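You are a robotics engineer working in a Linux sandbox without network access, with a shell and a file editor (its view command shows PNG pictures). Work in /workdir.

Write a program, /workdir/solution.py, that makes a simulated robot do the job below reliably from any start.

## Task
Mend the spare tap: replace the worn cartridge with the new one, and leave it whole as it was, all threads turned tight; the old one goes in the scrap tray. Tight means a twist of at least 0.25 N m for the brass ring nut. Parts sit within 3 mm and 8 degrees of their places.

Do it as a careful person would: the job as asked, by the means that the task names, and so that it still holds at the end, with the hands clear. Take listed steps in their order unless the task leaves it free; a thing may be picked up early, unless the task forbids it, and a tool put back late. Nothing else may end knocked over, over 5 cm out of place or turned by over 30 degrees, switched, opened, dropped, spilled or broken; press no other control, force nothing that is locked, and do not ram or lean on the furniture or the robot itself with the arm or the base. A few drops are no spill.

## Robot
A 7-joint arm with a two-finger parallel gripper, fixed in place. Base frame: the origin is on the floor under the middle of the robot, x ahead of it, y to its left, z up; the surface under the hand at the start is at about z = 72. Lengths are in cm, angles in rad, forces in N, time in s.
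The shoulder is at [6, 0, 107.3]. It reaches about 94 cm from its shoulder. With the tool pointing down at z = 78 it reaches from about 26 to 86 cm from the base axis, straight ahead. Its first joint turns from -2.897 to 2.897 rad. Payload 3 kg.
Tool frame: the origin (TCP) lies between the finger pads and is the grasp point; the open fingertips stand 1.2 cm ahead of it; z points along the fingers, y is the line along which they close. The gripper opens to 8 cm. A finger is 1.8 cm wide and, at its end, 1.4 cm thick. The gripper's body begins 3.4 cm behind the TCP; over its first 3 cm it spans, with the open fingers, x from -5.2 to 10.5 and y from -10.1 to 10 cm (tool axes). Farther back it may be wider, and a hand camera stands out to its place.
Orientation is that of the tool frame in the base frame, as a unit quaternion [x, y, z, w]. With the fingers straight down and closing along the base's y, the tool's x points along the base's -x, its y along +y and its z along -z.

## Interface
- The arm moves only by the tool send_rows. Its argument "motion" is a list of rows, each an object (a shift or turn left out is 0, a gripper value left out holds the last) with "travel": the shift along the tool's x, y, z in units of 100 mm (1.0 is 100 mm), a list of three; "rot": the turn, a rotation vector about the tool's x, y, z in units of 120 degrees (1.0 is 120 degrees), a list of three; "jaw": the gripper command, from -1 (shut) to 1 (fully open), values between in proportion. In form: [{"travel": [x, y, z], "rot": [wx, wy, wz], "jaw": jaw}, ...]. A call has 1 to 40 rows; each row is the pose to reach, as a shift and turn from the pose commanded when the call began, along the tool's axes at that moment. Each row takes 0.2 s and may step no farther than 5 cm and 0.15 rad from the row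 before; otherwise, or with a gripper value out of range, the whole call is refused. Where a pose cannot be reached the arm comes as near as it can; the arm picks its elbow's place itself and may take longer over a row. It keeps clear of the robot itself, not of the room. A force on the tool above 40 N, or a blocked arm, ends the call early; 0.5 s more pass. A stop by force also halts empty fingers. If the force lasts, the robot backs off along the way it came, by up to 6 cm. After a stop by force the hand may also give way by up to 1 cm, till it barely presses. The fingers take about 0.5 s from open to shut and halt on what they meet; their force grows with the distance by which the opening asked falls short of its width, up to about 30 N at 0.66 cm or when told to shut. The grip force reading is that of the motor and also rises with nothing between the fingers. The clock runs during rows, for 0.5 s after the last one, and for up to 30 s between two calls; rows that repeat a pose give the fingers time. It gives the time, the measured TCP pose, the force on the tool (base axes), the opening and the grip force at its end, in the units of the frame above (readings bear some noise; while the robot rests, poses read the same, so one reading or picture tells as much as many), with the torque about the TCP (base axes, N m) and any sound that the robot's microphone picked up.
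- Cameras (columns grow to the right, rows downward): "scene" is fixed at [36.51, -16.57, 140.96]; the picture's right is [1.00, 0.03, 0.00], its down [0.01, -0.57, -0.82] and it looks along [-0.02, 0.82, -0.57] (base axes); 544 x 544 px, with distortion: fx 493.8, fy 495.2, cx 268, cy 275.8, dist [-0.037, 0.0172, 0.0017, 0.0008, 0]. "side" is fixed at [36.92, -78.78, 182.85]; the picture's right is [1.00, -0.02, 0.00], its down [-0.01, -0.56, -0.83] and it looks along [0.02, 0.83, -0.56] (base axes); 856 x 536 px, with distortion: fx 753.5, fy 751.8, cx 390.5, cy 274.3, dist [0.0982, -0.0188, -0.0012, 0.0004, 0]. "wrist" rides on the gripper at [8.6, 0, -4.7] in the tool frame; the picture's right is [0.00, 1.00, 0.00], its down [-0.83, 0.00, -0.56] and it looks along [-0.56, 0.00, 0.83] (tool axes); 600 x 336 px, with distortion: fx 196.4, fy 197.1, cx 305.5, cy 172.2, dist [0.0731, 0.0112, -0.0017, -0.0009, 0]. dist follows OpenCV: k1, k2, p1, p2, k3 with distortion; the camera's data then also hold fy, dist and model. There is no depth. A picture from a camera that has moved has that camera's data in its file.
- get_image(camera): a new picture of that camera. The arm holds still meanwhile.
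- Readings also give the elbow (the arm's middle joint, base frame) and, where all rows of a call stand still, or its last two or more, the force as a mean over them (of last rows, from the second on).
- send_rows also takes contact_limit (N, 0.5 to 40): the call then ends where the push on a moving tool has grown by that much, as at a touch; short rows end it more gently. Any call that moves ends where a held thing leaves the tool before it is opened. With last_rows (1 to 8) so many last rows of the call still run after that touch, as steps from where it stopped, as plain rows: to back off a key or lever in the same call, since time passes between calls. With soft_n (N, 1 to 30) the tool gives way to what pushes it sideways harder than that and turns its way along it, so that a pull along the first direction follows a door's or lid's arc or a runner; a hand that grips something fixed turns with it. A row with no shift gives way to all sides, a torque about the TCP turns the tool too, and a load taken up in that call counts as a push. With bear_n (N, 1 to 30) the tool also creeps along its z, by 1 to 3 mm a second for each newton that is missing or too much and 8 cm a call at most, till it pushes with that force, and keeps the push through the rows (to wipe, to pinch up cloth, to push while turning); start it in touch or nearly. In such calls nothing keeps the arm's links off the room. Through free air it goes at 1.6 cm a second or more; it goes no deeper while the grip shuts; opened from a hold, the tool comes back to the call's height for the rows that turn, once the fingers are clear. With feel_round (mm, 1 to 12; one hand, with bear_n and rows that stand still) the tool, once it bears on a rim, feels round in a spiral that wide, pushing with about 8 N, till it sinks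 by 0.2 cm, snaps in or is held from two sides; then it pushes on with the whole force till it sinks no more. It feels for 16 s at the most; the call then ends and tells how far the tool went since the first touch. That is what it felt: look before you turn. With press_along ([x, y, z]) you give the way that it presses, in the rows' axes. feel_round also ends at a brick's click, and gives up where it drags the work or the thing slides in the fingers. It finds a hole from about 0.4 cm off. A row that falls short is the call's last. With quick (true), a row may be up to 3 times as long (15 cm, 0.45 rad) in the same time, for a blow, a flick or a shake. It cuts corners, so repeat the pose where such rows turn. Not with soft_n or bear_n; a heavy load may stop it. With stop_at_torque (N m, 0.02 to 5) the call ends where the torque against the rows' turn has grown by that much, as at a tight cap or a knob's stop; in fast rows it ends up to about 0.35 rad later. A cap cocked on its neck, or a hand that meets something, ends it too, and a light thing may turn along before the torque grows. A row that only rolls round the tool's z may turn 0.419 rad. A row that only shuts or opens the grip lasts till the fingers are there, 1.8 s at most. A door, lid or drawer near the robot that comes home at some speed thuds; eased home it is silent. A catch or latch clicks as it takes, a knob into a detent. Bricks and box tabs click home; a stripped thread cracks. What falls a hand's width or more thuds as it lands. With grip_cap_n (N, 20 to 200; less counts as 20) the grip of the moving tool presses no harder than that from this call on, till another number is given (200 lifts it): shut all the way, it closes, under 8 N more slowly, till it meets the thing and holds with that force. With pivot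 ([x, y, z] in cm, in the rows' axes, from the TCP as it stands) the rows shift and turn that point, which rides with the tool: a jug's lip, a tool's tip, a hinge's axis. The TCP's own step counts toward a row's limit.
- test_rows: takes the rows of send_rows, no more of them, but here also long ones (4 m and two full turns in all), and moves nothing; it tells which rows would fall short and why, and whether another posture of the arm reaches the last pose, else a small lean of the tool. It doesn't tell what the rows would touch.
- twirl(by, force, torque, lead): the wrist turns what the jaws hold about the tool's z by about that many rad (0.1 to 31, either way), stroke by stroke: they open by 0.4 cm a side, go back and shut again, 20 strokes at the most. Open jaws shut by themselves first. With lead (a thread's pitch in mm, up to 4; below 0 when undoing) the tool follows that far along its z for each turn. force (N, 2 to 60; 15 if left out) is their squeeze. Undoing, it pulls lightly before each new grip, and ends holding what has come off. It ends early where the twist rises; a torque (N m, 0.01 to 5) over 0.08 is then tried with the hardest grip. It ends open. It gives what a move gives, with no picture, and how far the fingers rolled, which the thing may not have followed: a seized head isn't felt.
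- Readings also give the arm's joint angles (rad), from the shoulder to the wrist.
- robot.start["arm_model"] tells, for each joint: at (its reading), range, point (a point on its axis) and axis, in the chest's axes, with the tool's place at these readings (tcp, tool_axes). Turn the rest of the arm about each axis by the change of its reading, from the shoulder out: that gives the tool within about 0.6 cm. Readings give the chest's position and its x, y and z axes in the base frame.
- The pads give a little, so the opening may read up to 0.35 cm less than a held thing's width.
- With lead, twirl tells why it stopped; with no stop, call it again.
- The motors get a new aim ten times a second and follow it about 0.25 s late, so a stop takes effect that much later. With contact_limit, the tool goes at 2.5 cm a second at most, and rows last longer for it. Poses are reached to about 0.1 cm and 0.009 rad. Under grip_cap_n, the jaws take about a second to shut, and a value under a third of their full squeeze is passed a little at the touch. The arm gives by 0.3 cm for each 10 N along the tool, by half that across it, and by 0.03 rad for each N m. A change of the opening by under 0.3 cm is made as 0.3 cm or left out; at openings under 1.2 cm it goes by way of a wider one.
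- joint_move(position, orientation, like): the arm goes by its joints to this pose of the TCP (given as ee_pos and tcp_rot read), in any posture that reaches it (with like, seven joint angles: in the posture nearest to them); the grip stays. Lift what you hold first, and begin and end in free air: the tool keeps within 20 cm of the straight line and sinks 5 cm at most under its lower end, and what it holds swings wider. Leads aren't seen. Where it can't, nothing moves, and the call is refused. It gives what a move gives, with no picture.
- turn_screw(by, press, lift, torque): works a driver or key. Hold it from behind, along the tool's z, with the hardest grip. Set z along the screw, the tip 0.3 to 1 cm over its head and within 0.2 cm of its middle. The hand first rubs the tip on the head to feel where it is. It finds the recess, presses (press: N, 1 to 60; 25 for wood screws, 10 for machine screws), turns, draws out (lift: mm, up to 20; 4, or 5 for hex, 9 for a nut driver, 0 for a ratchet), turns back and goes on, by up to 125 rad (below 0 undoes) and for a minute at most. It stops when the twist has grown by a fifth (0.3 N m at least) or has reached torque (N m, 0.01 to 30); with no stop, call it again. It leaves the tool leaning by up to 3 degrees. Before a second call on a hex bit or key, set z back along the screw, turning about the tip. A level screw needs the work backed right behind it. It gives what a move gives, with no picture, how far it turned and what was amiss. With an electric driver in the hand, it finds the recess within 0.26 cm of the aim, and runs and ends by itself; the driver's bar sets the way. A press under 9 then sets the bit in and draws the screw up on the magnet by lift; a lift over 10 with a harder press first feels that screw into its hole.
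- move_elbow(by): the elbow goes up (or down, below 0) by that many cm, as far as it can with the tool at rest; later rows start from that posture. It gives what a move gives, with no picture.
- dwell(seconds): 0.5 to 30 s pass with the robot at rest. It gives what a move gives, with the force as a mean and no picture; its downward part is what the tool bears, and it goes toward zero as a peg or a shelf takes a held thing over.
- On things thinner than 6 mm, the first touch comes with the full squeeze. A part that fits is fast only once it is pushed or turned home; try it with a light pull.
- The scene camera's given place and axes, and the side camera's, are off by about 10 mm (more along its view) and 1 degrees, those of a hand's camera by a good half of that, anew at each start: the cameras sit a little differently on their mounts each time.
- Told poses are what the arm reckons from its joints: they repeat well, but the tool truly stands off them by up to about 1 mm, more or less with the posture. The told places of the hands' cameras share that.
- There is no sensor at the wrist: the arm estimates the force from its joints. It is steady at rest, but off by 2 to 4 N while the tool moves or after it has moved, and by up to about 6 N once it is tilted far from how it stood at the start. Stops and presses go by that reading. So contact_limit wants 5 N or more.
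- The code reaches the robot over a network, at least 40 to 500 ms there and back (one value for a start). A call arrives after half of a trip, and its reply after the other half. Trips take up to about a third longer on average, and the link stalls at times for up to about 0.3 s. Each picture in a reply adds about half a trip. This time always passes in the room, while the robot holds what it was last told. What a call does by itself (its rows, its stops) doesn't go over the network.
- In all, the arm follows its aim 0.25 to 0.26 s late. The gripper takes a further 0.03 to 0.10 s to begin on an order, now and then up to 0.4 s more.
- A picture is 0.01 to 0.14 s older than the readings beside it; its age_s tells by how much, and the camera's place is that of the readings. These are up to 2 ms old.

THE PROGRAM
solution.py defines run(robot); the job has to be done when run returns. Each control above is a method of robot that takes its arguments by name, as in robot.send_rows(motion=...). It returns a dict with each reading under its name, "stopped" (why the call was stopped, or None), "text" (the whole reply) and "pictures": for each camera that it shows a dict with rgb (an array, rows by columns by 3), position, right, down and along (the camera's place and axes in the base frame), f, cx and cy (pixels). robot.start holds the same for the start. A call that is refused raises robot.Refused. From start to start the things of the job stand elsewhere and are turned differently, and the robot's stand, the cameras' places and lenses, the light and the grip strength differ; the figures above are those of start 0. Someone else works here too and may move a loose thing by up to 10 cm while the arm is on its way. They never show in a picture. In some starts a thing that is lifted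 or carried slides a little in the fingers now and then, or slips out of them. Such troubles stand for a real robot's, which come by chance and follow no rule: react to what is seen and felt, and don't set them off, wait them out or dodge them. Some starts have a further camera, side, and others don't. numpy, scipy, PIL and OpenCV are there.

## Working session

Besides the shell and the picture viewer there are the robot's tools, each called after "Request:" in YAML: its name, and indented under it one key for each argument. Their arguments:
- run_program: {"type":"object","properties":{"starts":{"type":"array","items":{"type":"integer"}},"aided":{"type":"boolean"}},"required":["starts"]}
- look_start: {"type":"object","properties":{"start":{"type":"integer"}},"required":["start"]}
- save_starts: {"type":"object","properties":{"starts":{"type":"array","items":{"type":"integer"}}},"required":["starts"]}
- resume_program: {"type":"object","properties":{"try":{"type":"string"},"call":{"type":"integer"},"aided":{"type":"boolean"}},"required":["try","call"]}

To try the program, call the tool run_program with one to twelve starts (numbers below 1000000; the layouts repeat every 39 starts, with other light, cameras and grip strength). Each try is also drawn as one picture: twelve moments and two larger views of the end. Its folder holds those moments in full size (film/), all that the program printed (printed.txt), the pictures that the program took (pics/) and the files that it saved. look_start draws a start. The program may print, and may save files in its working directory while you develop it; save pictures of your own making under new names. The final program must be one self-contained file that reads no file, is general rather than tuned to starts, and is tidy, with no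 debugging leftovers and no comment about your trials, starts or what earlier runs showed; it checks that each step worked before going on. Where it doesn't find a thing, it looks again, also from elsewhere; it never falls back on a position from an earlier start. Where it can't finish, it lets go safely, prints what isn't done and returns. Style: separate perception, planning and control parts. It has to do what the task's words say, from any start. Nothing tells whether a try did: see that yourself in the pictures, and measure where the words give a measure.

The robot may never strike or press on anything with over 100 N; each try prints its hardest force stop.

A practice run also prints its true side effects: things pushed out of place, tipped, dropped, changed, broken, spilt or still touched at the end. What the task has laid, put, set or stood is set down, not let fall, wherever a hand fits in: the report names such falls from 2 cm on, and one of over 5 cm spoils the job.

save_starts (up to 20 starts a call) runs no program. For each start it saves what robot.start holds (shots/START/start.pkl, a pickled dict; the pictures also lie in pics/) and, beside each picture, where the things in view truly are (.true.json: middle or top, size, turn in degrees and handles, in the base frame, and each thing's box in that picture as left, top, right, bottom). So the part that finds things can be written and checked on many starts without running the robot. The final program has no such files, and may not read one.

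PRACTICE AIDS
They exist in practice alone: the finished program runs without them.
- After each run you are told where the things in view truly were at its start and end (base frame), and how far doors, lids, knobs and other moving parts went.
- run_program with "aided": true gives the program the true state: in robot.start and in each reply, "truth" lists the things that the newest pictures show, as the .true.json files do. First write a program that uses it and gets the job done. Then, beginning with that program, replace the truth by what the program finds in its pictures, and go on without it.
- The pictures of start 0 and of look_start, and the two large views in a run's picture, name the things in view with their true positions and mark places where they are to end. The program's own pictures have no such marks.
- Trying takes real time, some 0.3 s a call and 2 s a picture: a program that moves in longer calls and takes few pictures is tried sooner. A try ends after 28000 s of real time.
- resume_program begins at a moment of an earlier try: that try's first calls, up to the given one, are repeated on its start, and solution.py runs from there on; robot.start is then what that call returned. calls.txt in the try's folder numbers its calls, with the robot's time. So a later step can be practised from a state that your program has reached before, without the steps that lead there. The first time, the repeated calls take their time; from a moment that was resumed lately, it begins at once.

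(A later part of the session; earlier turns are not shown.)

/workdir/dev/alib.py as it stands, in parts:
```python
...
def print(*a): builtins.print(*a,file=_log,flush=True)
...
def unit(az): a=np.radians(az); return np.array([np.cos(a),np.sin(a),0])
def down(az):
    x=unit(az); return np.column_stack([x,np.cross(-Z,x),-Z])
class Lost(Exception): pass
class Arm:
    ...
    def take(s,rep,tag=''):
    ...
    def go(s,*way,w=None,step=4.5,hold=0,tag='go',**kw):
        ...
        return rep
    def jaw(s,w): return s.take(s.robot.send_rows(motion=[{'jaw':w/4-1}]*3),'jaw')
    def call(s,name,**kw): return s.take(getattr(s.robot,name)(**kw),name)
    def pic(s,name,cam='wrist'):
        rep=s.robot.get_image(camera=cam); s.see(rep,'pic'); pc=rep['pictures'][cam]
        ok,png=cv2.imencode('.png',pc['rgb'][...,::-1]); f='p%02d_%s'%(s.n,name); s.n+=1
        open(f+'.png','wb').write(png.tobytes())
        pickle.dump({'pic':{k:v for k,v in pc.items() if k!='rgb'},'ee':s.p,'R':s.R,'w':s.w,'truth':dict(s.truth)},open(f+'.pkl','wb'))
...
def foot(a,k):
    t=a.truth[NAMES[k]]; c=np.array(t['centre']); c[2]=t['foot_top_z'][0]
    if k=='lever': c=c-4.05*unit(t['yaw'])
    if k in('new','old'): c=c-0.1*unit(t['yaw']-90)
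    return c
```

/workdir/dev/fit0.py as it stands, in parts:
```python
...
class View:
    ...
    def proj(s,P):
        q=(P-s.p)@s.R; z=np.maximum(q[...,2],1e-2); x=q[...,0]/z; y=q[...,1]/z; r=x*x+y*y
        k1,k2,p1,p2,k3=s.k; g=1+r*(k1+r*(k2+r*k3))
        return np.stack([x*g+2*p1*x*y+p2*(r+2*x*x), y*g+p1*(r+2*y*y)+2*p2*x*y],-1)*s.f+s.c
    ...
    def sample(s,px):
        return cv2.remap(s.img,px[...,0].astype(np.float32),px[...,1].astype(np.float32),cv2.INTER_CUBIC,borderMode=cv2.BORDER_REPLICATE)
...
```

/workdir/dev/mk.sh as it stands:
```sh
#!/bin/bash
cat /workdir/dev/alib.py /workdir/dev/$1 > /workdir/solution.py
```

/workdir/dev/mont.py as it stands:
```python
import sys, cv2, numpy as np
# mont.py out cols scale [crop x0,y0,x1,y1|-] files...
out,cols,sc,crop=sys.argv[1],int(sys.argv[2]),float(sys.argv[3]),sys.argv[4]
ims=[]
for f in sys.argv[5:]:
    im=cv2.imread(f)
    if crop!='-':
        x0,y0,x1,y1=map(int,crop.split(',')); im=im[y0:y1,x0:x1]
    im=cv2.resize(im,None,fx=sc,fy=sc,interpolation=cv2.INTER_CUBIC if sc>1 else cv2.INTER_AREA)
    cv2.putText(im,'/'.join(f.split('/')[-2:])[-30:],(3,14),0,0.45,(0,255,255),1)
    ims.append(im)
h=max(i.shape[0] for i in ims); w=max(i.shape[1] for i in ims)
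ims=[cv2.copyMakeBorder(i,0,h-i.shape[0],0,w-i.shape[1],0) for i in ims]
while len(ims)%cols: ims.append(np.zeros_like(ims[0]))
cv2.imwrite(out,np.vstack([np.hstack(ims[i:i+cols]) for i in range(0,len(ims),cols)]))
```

View /workdir/v/m.png

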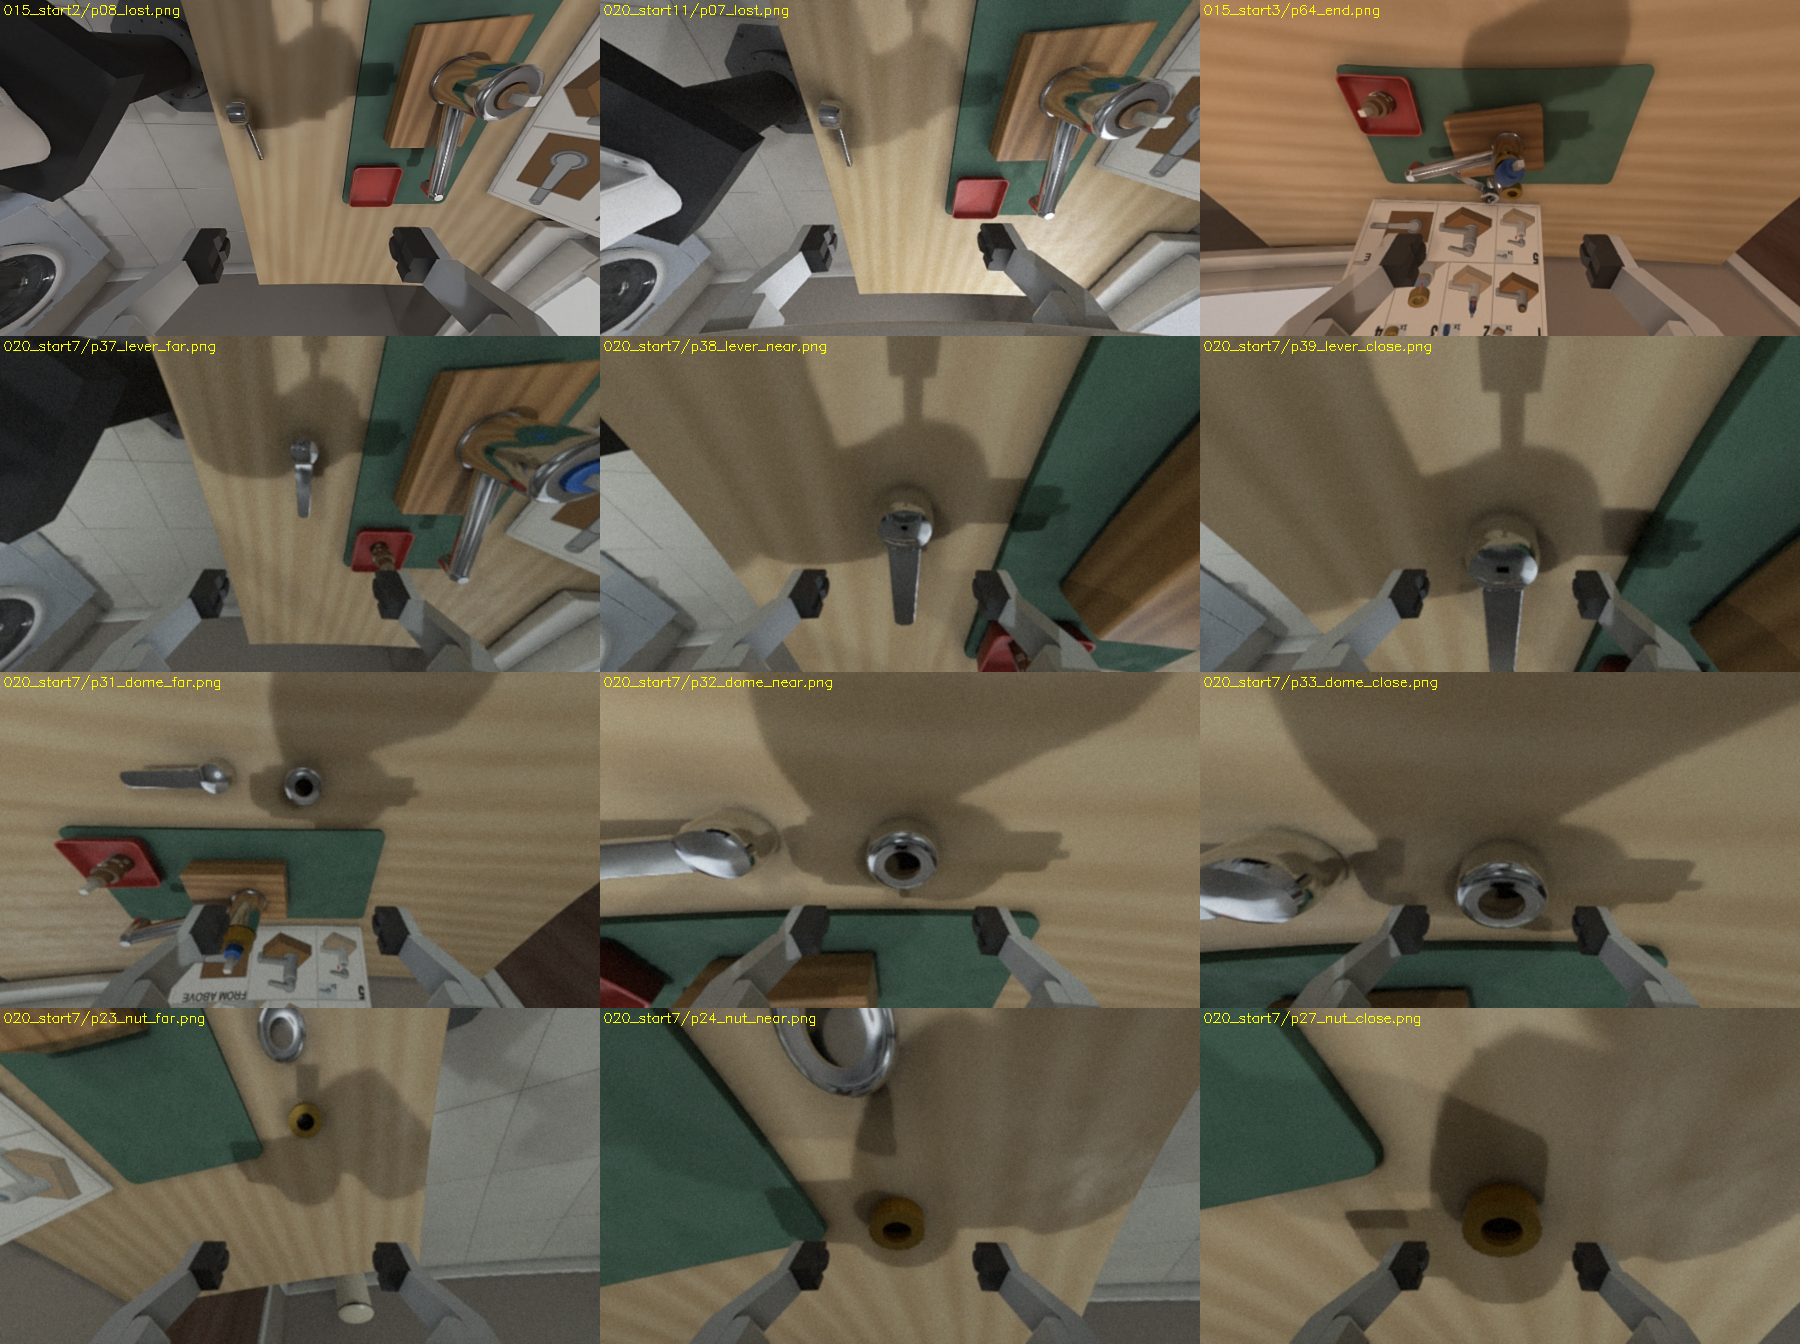

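```bash
cd /workdir; python3 - <<'EOF'
s=open('dev/alib.py').read()
s=s.replace("    def jaw(s,w):","""    def to(s,p,R=None,w=None,step=4.0,rstep=0.13,hold=0,tag='to',**kw):
        p=np.array(p,float); R=s.R if R is None else R; rv=Rot.from_matrix(s.R.T@R).as_rotvec()
        n=max(1,int(np.ceil(max(np.linalg.norm(p-s.p)/step,np.linalg.norm(rv)/rstep)))); assert n+hold<=40
        rows=[{'travel':(s.R.T@(p-s.p)/10*k/n).tolist(),'rot':(rv*k/n/np.radians(120)).tolist()} for k in list(range(1,n+1))+[n]*hold]
        if w is not None: rows[0]['jaw']=w/4-1
        return s.take(s.robot.send_rows(motion=rows,**kw),tag)
    def jaw(s,w):""")
s=s.replace("class Lost","def lean(az,th=0,roll=0): return down(az)@Rot.from_euler('YX',[th,roll],degrees=True).as_matrix()\nclass Lost")
open('dev/alib.py','w').write(s)
EOF
cat > dev/e14.py <<'EOF'
def run(robot):
    a=Arm(robot); c=foot(a,'dome')*[1,1,0]; U,V=unit(-45),unit(45)
    p=c-4*U-26*V
    a.go((p+100*Z,240),w=5)
    def test(az,th,roll):
        R=lean(az,th,roll); a.to(p+86*Z,R); a.to(p+(79.5 if abs(roll)>30 or th<-25 or th>60 else 77)*Z,R)
        r=a.to(p+71.5*Z,R,step=0.3,contact_limit=5,tag='touch'); print('RES',az,th,roll,'h %.2f'%(a.p[2]-72),r['wrist_torque'],r['joint angles'])
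        if th in(-40,75) or roll==45: a.pic('t','scene'); a.pic('t','side')
        a.to(p+86*Z,R)
    for roll in(0,25,45): test(240,0,roll)
    a.to(p+86*Z,lean(240)); a.go((p+86*Z,330))
    for th in(-20,-30,-40,45,55,65,75,90): test(330,th,0)
    a.to(p+90*Z,lean(330))
EOF
dev/mk.sh e14.py
```

```text
(no output)
```

Request:
run_program:
  starts: [4]
  aided: true

```text
start 4: the program ran to its end; ended at 96 s after 54 calls; force stops 0; side effects: none; picture: runs/021_start4/film.png
truly, at the start (base frame, cm): new cartridge middle [36.7, 67.5, 76.5], turned -79.0 degrees; chrome dome middle [47.7, 60.5, 85.5], turned -45.0 degrees; chrome lever middle [50.6, 57.6, 89.0], turned -45.0 degrees; scrap tray top [58.7, 41.0, 73.4], turned -45.0 degrees
truly, at the end (base frame, cm): new cartridge middle [36.7, 67.5, 76.5], turned -79.0 degrees; chrome dome middle [47.7, 60.5, 85.5], turned -45.0 degrees; chrome lever middle [50.6, 57.6, 89.0], turned -45.0 degrees; scrap tray top [58.7, 41.0, 73.4], turned -45.0 degrees; spare tap middle [51.4, 56.7, 79.3], turned -45.0 degrees; green work board middle [49.1, 59.0, 72.5], turned -45.0 degrees; scrap tray middle [58.7, 41.0, 74.1], turned -45.0 degrees
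```

```bash
cd /workdir; grep -E "RES|reach|MOVED" runs/021*/log.txt | cut -c1-250; ls runs/021*/*.png;  python3 dev/mont.py v/m.png 3 0.9 - runs/021*/p0*.png
```

```text
RES 240 0 0 h 1.28 [-0.13, 0.03, -0.07] [1.079, 0.567, 0.047, 2.349, -0.108, 0.229, 0.178]
RES 240 0 25 h 2.78 [0.16, -0.06, -0.03] [1.288, 0.553, -0.079, 2.25, -0.782, 0.559, 0.887]
RES 240 0 45 h 4.11 [0.03, -0.29, -0.16] [1.408, 0.607, -0.066, 2.142, -0.93, 0.93, 1.072]
RES 330 -20 0 h 1.52 [0.06, -0.08, -0.1] [0.583, 0.637, 0.471, 2.339, 0.3, 0.251, -1.934]
RES 330 -30 0 h 1.54 [0.12, -0.28, -0.08] [0.429, 0.693, 0.579, 2.3, 0.499, 0.349, -2.183]
RES 330 -40 0 h 2.42 [0.18, -0.26, -0.13] [0.318, 0.73, 0.641, 2.267, 0.621, 0.482, -2.346]
RES 330 45 0 h 1.55 [0.1, -0.25, -0.14] [1.197, 0.684, 0.148, 2.094, -1.073, 1.012, -0.396]
RES 330 55 0 h 1.70 [-0.2, -0.16, -0.27] [1.243, 0.75, 0.164, 2.023, -1.107, 1.206, -0.344]
RES 330 65 0 h 2.84 [-0.11, -0.04, -0.54] [1.299, 0.803, 0.168, 1.958, -1.127, 1.398, -0.323]
RES 330 75 0 h 3.85 [0.02, -0.13, -0.37] [1.353, 0.864, 0.157, 1.895, -1.15, 1.569, -0.311]
RES 330 90 0 h 5.23 [-0.04, -0.34, -0.38] [1.442, 0.986, 0.117, 1.773, -1.169, 1.822, -0.309]
runs/021_start4/film.png
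runs/021_start4/p00_t.png
runs/021_start4/p01_t.png
runs/021_start4/p02_t.png
runs/021_start4/p03_t.png
runs/021_start4/p04_t.png
runs/021_start4/p05_t.png
```

View /workdir/v/m.png

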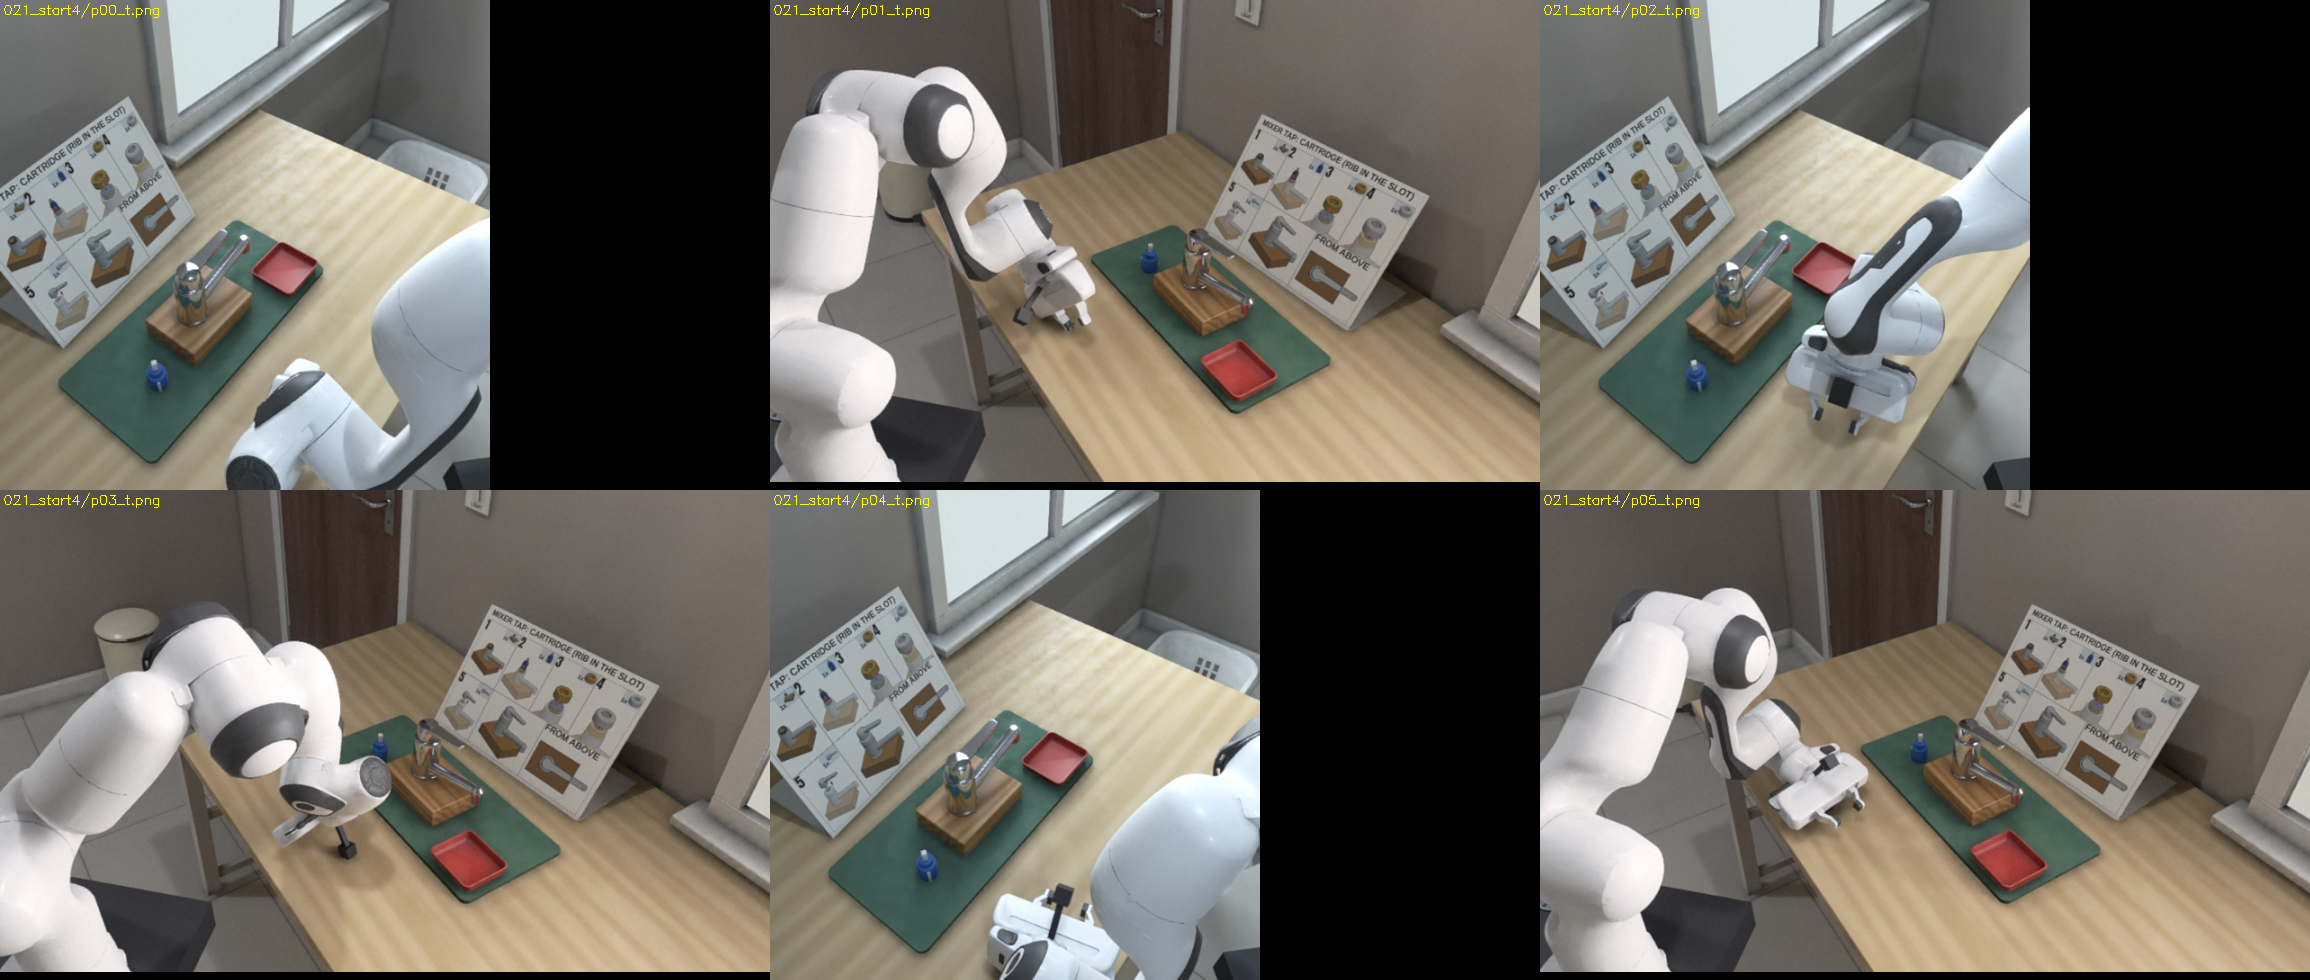

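```bash
cd /workdir; python3 -c "
import numpy as np; np.set_printoptions(precision=3,suppress=True); print(np.load('dev/x0.npy'))"
cat > dev/col.py <<'EOF'
import numpy as np, cv2, pickle, glob
from fit0 import View
def ld(f):
    d=pickle.load(open(f,'rb')); d['pic']['rgb']=cv2.imread(f[:-4]+'.png')[...,::-1].copy(); return d
U=np.array([1,-1,0])/2**.5; V=np.array([1,1,0])/2**.5; Z=np.array([0,0,1.])
for r in sorted(glob.glob('../runs/015_*')+glob.glob('../runs/020_*')):
    d=ld(r+'/p00_survey.pkl'); v=View(d['pic']); t=d['truth']; c=np.array(t['chrome dome']['centre'])*[1,1,0]
    out=r[-11:]
    def col(P):
        q=v.proj(np.array(P)); s=np.median(v.sample(q[None])[0],0); return '| %3d %5.2f %5.2f '%(s[1],np.log((s[0]+6)/(s[1]+6)),np.log((s[2]+6)/(s[1]+6)))
    out+=col([c+u*U-15*V+72*Z for u in range(-25,25,2)])
    out+=col([c+u*U-9*V+73*Z for u in range(-20,12,2)])
    out+=col([c+u*U-4.5*V+77.5*Z for u in range(-5,9)])
    out+=col([c+u*U-6*V+73.4*Z for u in range(19,24)])
    n=np.array(t['new cartridge']['centre']); out+=col([n+dz*Z for dz in(-1,-.5,0,.5)])
    out+=col([c+u*U+90.8*Z for u in range(4,9)])
    im=v.img[20:60,200:400,1]; out+='noise %.1f'%np.std(im-cv2.blur(im,(3,3)))
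    print(out, np.round(v.f),np.round(v.k[:2],2))
EOF
cd dev; python3 col.py
```

```text
[ 0.129 -0.056 -0.376 -0.004  0.006  0.001 42.117 59.087 73.    -0.784
 42.176 59.061 -0.784  8.519  6.021  4.672  0.651  0.289  0.124  0.56 ]
/015_start1| 127  0.11 -0.22 |  61 -0.29 -0.19 |  72  0.25 -0.37 |  94  0.69 -0.09 |  45 -0.52  0.44 |  94  0.01 -0.01 noise 1.1 [196. 197.] [0.07 0.01]
/015_start2| 128  0.14 -0.21 |  48 -0.26 -0.15 |  54  0.27 -0.35 |  69  0.79 -0.06 |  85 -0.36  0.41 | 103  0.05 -0.05 noise 0.8 [196. 197.] [0.07 0.01]
/015_start3|  82  0.28 -0.36 |  44 -0.09 -0.29 |  44  0.45 -0.55 |  51  0.93 -0.19 |  35 -0.26  0.37 |  79  0.19 -0.17 noise 0.7 [196. 197.] [0.07 0.01]
/015_start4| 157  0.11 -0.20 |  82 -0.28 -0.13 |  96  0.23 -0.33 | 112  0.62 -0.03 |  60 -0.60  0.55 | 106 -0.00 -0.01 noise 0.7 [196. 197.] [0.07 0.01]
/015_start5| 111  0.24 -0.25 |  59 -0.13 -0.17 |  63  0.38 -0.39 |  78  0.86 -0.11 |  57 -0.14  0.35 | 122  0.14 -0.06 noise 1.0 [196. 197.] [0.07 0.01]
/015_start6| 112  0.18 -0.27 |  48 -0.19 -0.20 |  61  0.32 -0.40 |  85  0.72 -0.09 |  50 -0.48  0.52 |  87  0.08 -0.08 noise 0.8 [196. 197.] [0.07 0.01]
020_start10| 137  0.12 -0.24 |  43 -0.23 -0.17 |  52  0.28 -0.34 |  74  0.72 -0.04 |  99 -0.16  0.28 | 118  0.10 -0.20 noise 1.5 [196. 197.] [0.07 0.01]
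020_start11| 139  0.13 -0.22 |  71 -0.28 -0.14 |  80  0.25 -0.31 |  96  0.64 -0.05 | 132 -0.07  0.05 | 172  0.00 -0.03 noise 1.8 [196. 197.] [0.07 0.01]
020_start12|  85  0.15 -0.21 |  48 -0.26 -0.16 |  48  0.30 -0.31 |  78  0.74 -0.04 |  62 -0.62  0.57 | 112  0.02  0.01 noise 1.6 [196. 197.] [0.07 0.01]
020_start13| 126  0.12 -0.21 |  56 -0.27 -0.14 |  76  0.26 -0.34 |  93  0.65 -0.04 |  85 -0.46  0.48 | 102  0.02 -0.02 noise 1.1 [196. 197.] [0.07 0.01]
020_start14|  86  0.17 -0.25 |  43 -0.22 -0.19 |  47  0.32 -0.38 |  71  0.80 -0.07 |  74 -0.40  0.39 | 101  0.07 -0.06 noise 0.9 [196. 197.] [0.07 0.01]
020_start15| 119  0.12 -0.22 |  63 -0.28 -0.17 |  69  0.27 -0.37 |  70  0.75 -0.07 |  57 -0.49  0.56 | 102  0.02 -0.02 noise 1.8 [196. 197.] [0.07 0.01]
020_start16| 129  0.13 -0.25 |  67 -0.22 -0.16 |  79  0.25 -0.37 |  93  0.68 -0.07 |  81 -0.40  0.46 |  99  0.03 -0.08 noise 1.2 [196. 197.] [0.07 0.01]
020_start17| 119  0.13 -0.19 |  35 -0.26 -0.15 |  42  0.29 -0.35 |  62  0.76 -0.03 |  90 -0.01  0.08 | 132  0.03 -0.01 noise 0.7 [196. 197.] [0.07 0.01]
020_start18|  95  0.12 -0.23 |  52 -0.30 -0.16 |  55  0.25 -0.38 |  66  0.72 -0.06 |  73 -0.45  0.48 |  97  0.07 -0.17 noise 1.0 [196. 197.] [0.07 0.01]
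/020_start7| 108  0.09 -0.24 |  46 -0.27 -0.15 |  47  0.31 -0.37 |  58  0.75 -0.07 |  61 -0.49  0.49 |  86  0.01 -0.04 noise 1.8 [196. 197.] [0.07 0.01]
/020_start8| 111  0.16 -0.22 |  57 -0.21 -0.17 |  59  0.32 -0.38 |  76  0.80 -0.07 |  74 -0.44  0.43 | 112  0.07 -0.06 noise 0.7 [196. 197.] [0.07 0.01]
/020_start9|  84  0.20 -0.28 |  43 -0.20 -0.25 |  47  0.34 -0.41 |  63  0.84 -0.10 |  79 -0.23  0.35 |  98  0.09 -0.07 noise 0.8 [196. 197.] [0.07 0.01]
```

```bash
cd /workdir && ls && ls dev runs && cat dev/alib.py && cat dev/mk.sh
```

```text
dev
pics
runs
shots
solution.py
start0
tmp_list.py
v
dev:
a1.py
a2.py
alib.py
ba.py
col.py
e1.py
e10.py
e11.py
e12.py
e13.py
e14.py
e2.py
e3.py
e4.py
e5.py
e6.py
e7.py
e8.py
e9.py
fit0.py
mk.sh
mont.py
ov0.py
ov1.py
ov2.py
x0.npy
xlib.py

runs:
003_start0
004_start0
005_start0
006_start0
007_start0
008_start0
009_start0
010_start0
011_start0
012_start0
013_start0
014_start1
014_start2
015_start1
015_start2
015_start3
015_start4
015_start5
015_start6
016_start1
017_start1
018_start1
019_start1
020_start10
020_start11
020_start12
020_start13
020_start14
020_start15
020_start16
020_start17
020_start18
020_start7
020_start8
020_start9
021_start4
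import numpy as np, cv2, pickle, builtins
_log=open('log.txt','w')
def print(*a): builtins.print(*a,file=_log,flush=True)
from scipy.spatial.transform import Rotation as Rot
np.set_printoptions(precision=2, suppress=True, linewidth=160)
Z=np.array([0,0,1.])
def unit(az): a=np.radians(az); return np.array([np.cos(a),np.sin(a),0])
def down(az):
    x=unit(az); return np.column_stack([x,np.cross(-Z,x),-Z])
def lean(az,th=0,roll=0): return down(az)@Rot.from_euler('YX',[th,roll],degrees=True).as_matrix()
class Lost(Exception): pass
class Arm:
    def __init__(s,robot):
        s.robot=robot; s.truth={}; s.n=0; s.held=None; s.take(robot.start,'start')
    def see(s,rep,tag):
        t=rep.get('truth') or []
        if isinstance(t,dict): t=t['things']
        for th in t:
            if 'top' in th: th=dict(th,name='floor')
            o=s.truth.get(th['name']); c=th.get('centre',th.get('top'))
            if o and th['name']!=s.held:
                d=np.array(c)-o.get('centre',o.get('top'))
                if np.linalg.norm(d)>0.35: print('   !! MOVED',th['name'],d,'yaw',o['yaw'],th['yaw'],'tilt',th.get('tilt'),'during',tag,'tcp',s.p)
            s.truth[th['name']]=th
    def take(s,rep,tag=''):
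        s.last=rep; s.p=np.array(rep['ee_pos'],float); s.R=Rot.from_quat(rep['tcp_rot']).as_matrix()
        az=np.degrees(np.arctan2(s.R[1,0],s.R[0,0])); mid=275-np.degrees(rep['joint angles'][6])
        s.az=az+360*round((mid-az)/360); s.w=rep['gripper_width']; s.F=np.array(rep['ft_force'])
        s.see(rep,tag)
        extra=[t for t in rep['text'].split('\n')[7:] if not t.startswith(('joint','elbow','chest','stopped','mean','grasp_f'))] if tag!='start' else ''
        h=''
        if not s.held: s.prev=None
        if s.held:
            t=s.truth[s.held]; cur=np.r_[(np.array(t['centre'])-s.p)@s.R,t['tilt']/12]
            if getattr(s,'prev',None) is not None and s.w<5.6 and np.abs(cur-s.prev).max()>0.22: print('   !! SLID',s.held,cur-s.prev,tag)
            s.prev=cur if rep['grasp_force']>10 else None
            h='held %s yaw %.0f tilt %d'%((np.array(t['centre'])-s.p)@s.R,(t['yaw']-s.az)%360,t['tilt'])
        print('%-9s t%.0f p%s az %.1f q7 %.2f el %.0f F%s Tz %.2f w %.2f g %.0f'%(tag,rep['time_s'],s.p,s.az,rep['joint angles'][6],rep['elbow'][2],s.F,rep['wrist_torque'][2],s.w,rep['grasp_force']),h,(rep.get('stopped') or '')[:50],extra or '')
        return rep
    def go(s,*way,w=None,step=4.5,hold=0,tag='go',**kw):
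        poses=[]; p,az=s.p,s.az
        for q,b in way:
            q=np.array(q,float); b=az if b is None else b
            n=max(1,int(np.ceil(max(np.linalg.norm(q-p)/step,abs(b-az)/7.5))))
            poses+=[(p+(q-p)*k/n,az+(b-az)*k/n) for k in range(1,n+1)]; p,az=q,b
        poses+=poses[-1:]*hold
        p0,R0=s.p,s.R
        for i in range(0,len(poses),40):
            rows=[{'travel':(R0.T@(p-p0)/10).tolist(),'rot':(Rot.from_matrix(R0.T@down(a)).as_rotvec()/np.radians(120)).tolist()} for p,a in poses[i:i+40]]
            if w is not None: rows[0]['jaw']=w/4-1
            rep=s.take(s.robot.send_rows(motion=rows,**kw),tag)
            if rep['stopped']: break
            p0,R0=poses[i:i+40][-1][0],down(poses[i:i+40][-1][1])
        if s.held and s.w<0.3: raise Lost()
        return rep
    def to(s,p,R=None,w=None,step=4.0,rstep=0.13,hold=0,tag='to',**kw):
        p=np.array(p,float); R=s.R if R is None else R; rv=Rot.from_matrix(s.R.T@R).as_rotvec()
        n=max(1,int(np.ceil(max(np.linalg.norm(p-s.p)/step,np.linalg.norm(rv)/rstep)))); assert n+hold<=40
        rows=[{'travel':(s.R.T@(p-s.p)/10*k/n).tolist(),'rot':(rv*k/n/np.radians(120)).tolist()} for k in list(range(1,n+1))+[n]*hold]
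        if w is not None: rows[0]['jaw']=w/4-1
        return s.take(s.robot.send_rows(motion=rows,**kw),tag)
    def jaw(s,w): return s.take(s.robot.send_rows(motion=[{'jaw':w/4-1}]*3),'jaw')
    def call(s,name,**kw): return s.take(getattr(s.robot,name)(**kw),name)
    def pic(s,name,cam='wrist'):
        rep=s.robot.get_image(camera=cam); s.see(rep,'pic'); pc=rep['pictures'][cam]
        ok,png=cv2.imencode('.png',pc['rgb'][...,::-1]); f='p%02d_%s'%(s.n,name); s.n+=1
        open(f+'.png','wb').write(png.tobytes())
        pickle.dump({'pic':{k:v for k,v in pc.items() if k!='rgb'},'ee':s.p,'R':s.R,'w':s.w,'truth':dict(s.truth)},open(f+'.pkl','wb'))
NAMES={'lever':'chrome lever','dome':'chrome dome','nut':'brass ring nut','old':'worn cartridge','new':'new cartridge'}
GRIP={'lever':1.75,'dome':1.7,'nut':1.7,'old':6.35,'new':6.35}
SEAT={'lever':86.85,'dome':84.25,'nut':84.3,'old':82.2,'new':82.2}
def foot(a,k):
    t=a.truth[NAMES[k]]; c=np.array(t['centre']); c[2]=t['foot_top_z'][0]
    if k=='lever': c=c-4.05*unit(t['yaw'])
    if k in('new','old'): c=c-0.1*unit(t['yaw']-90)
    return c
#!/bin/bash
cat /workdir/dev/alib.py /workdir/dev/$1 > /workdir/solution.py
```

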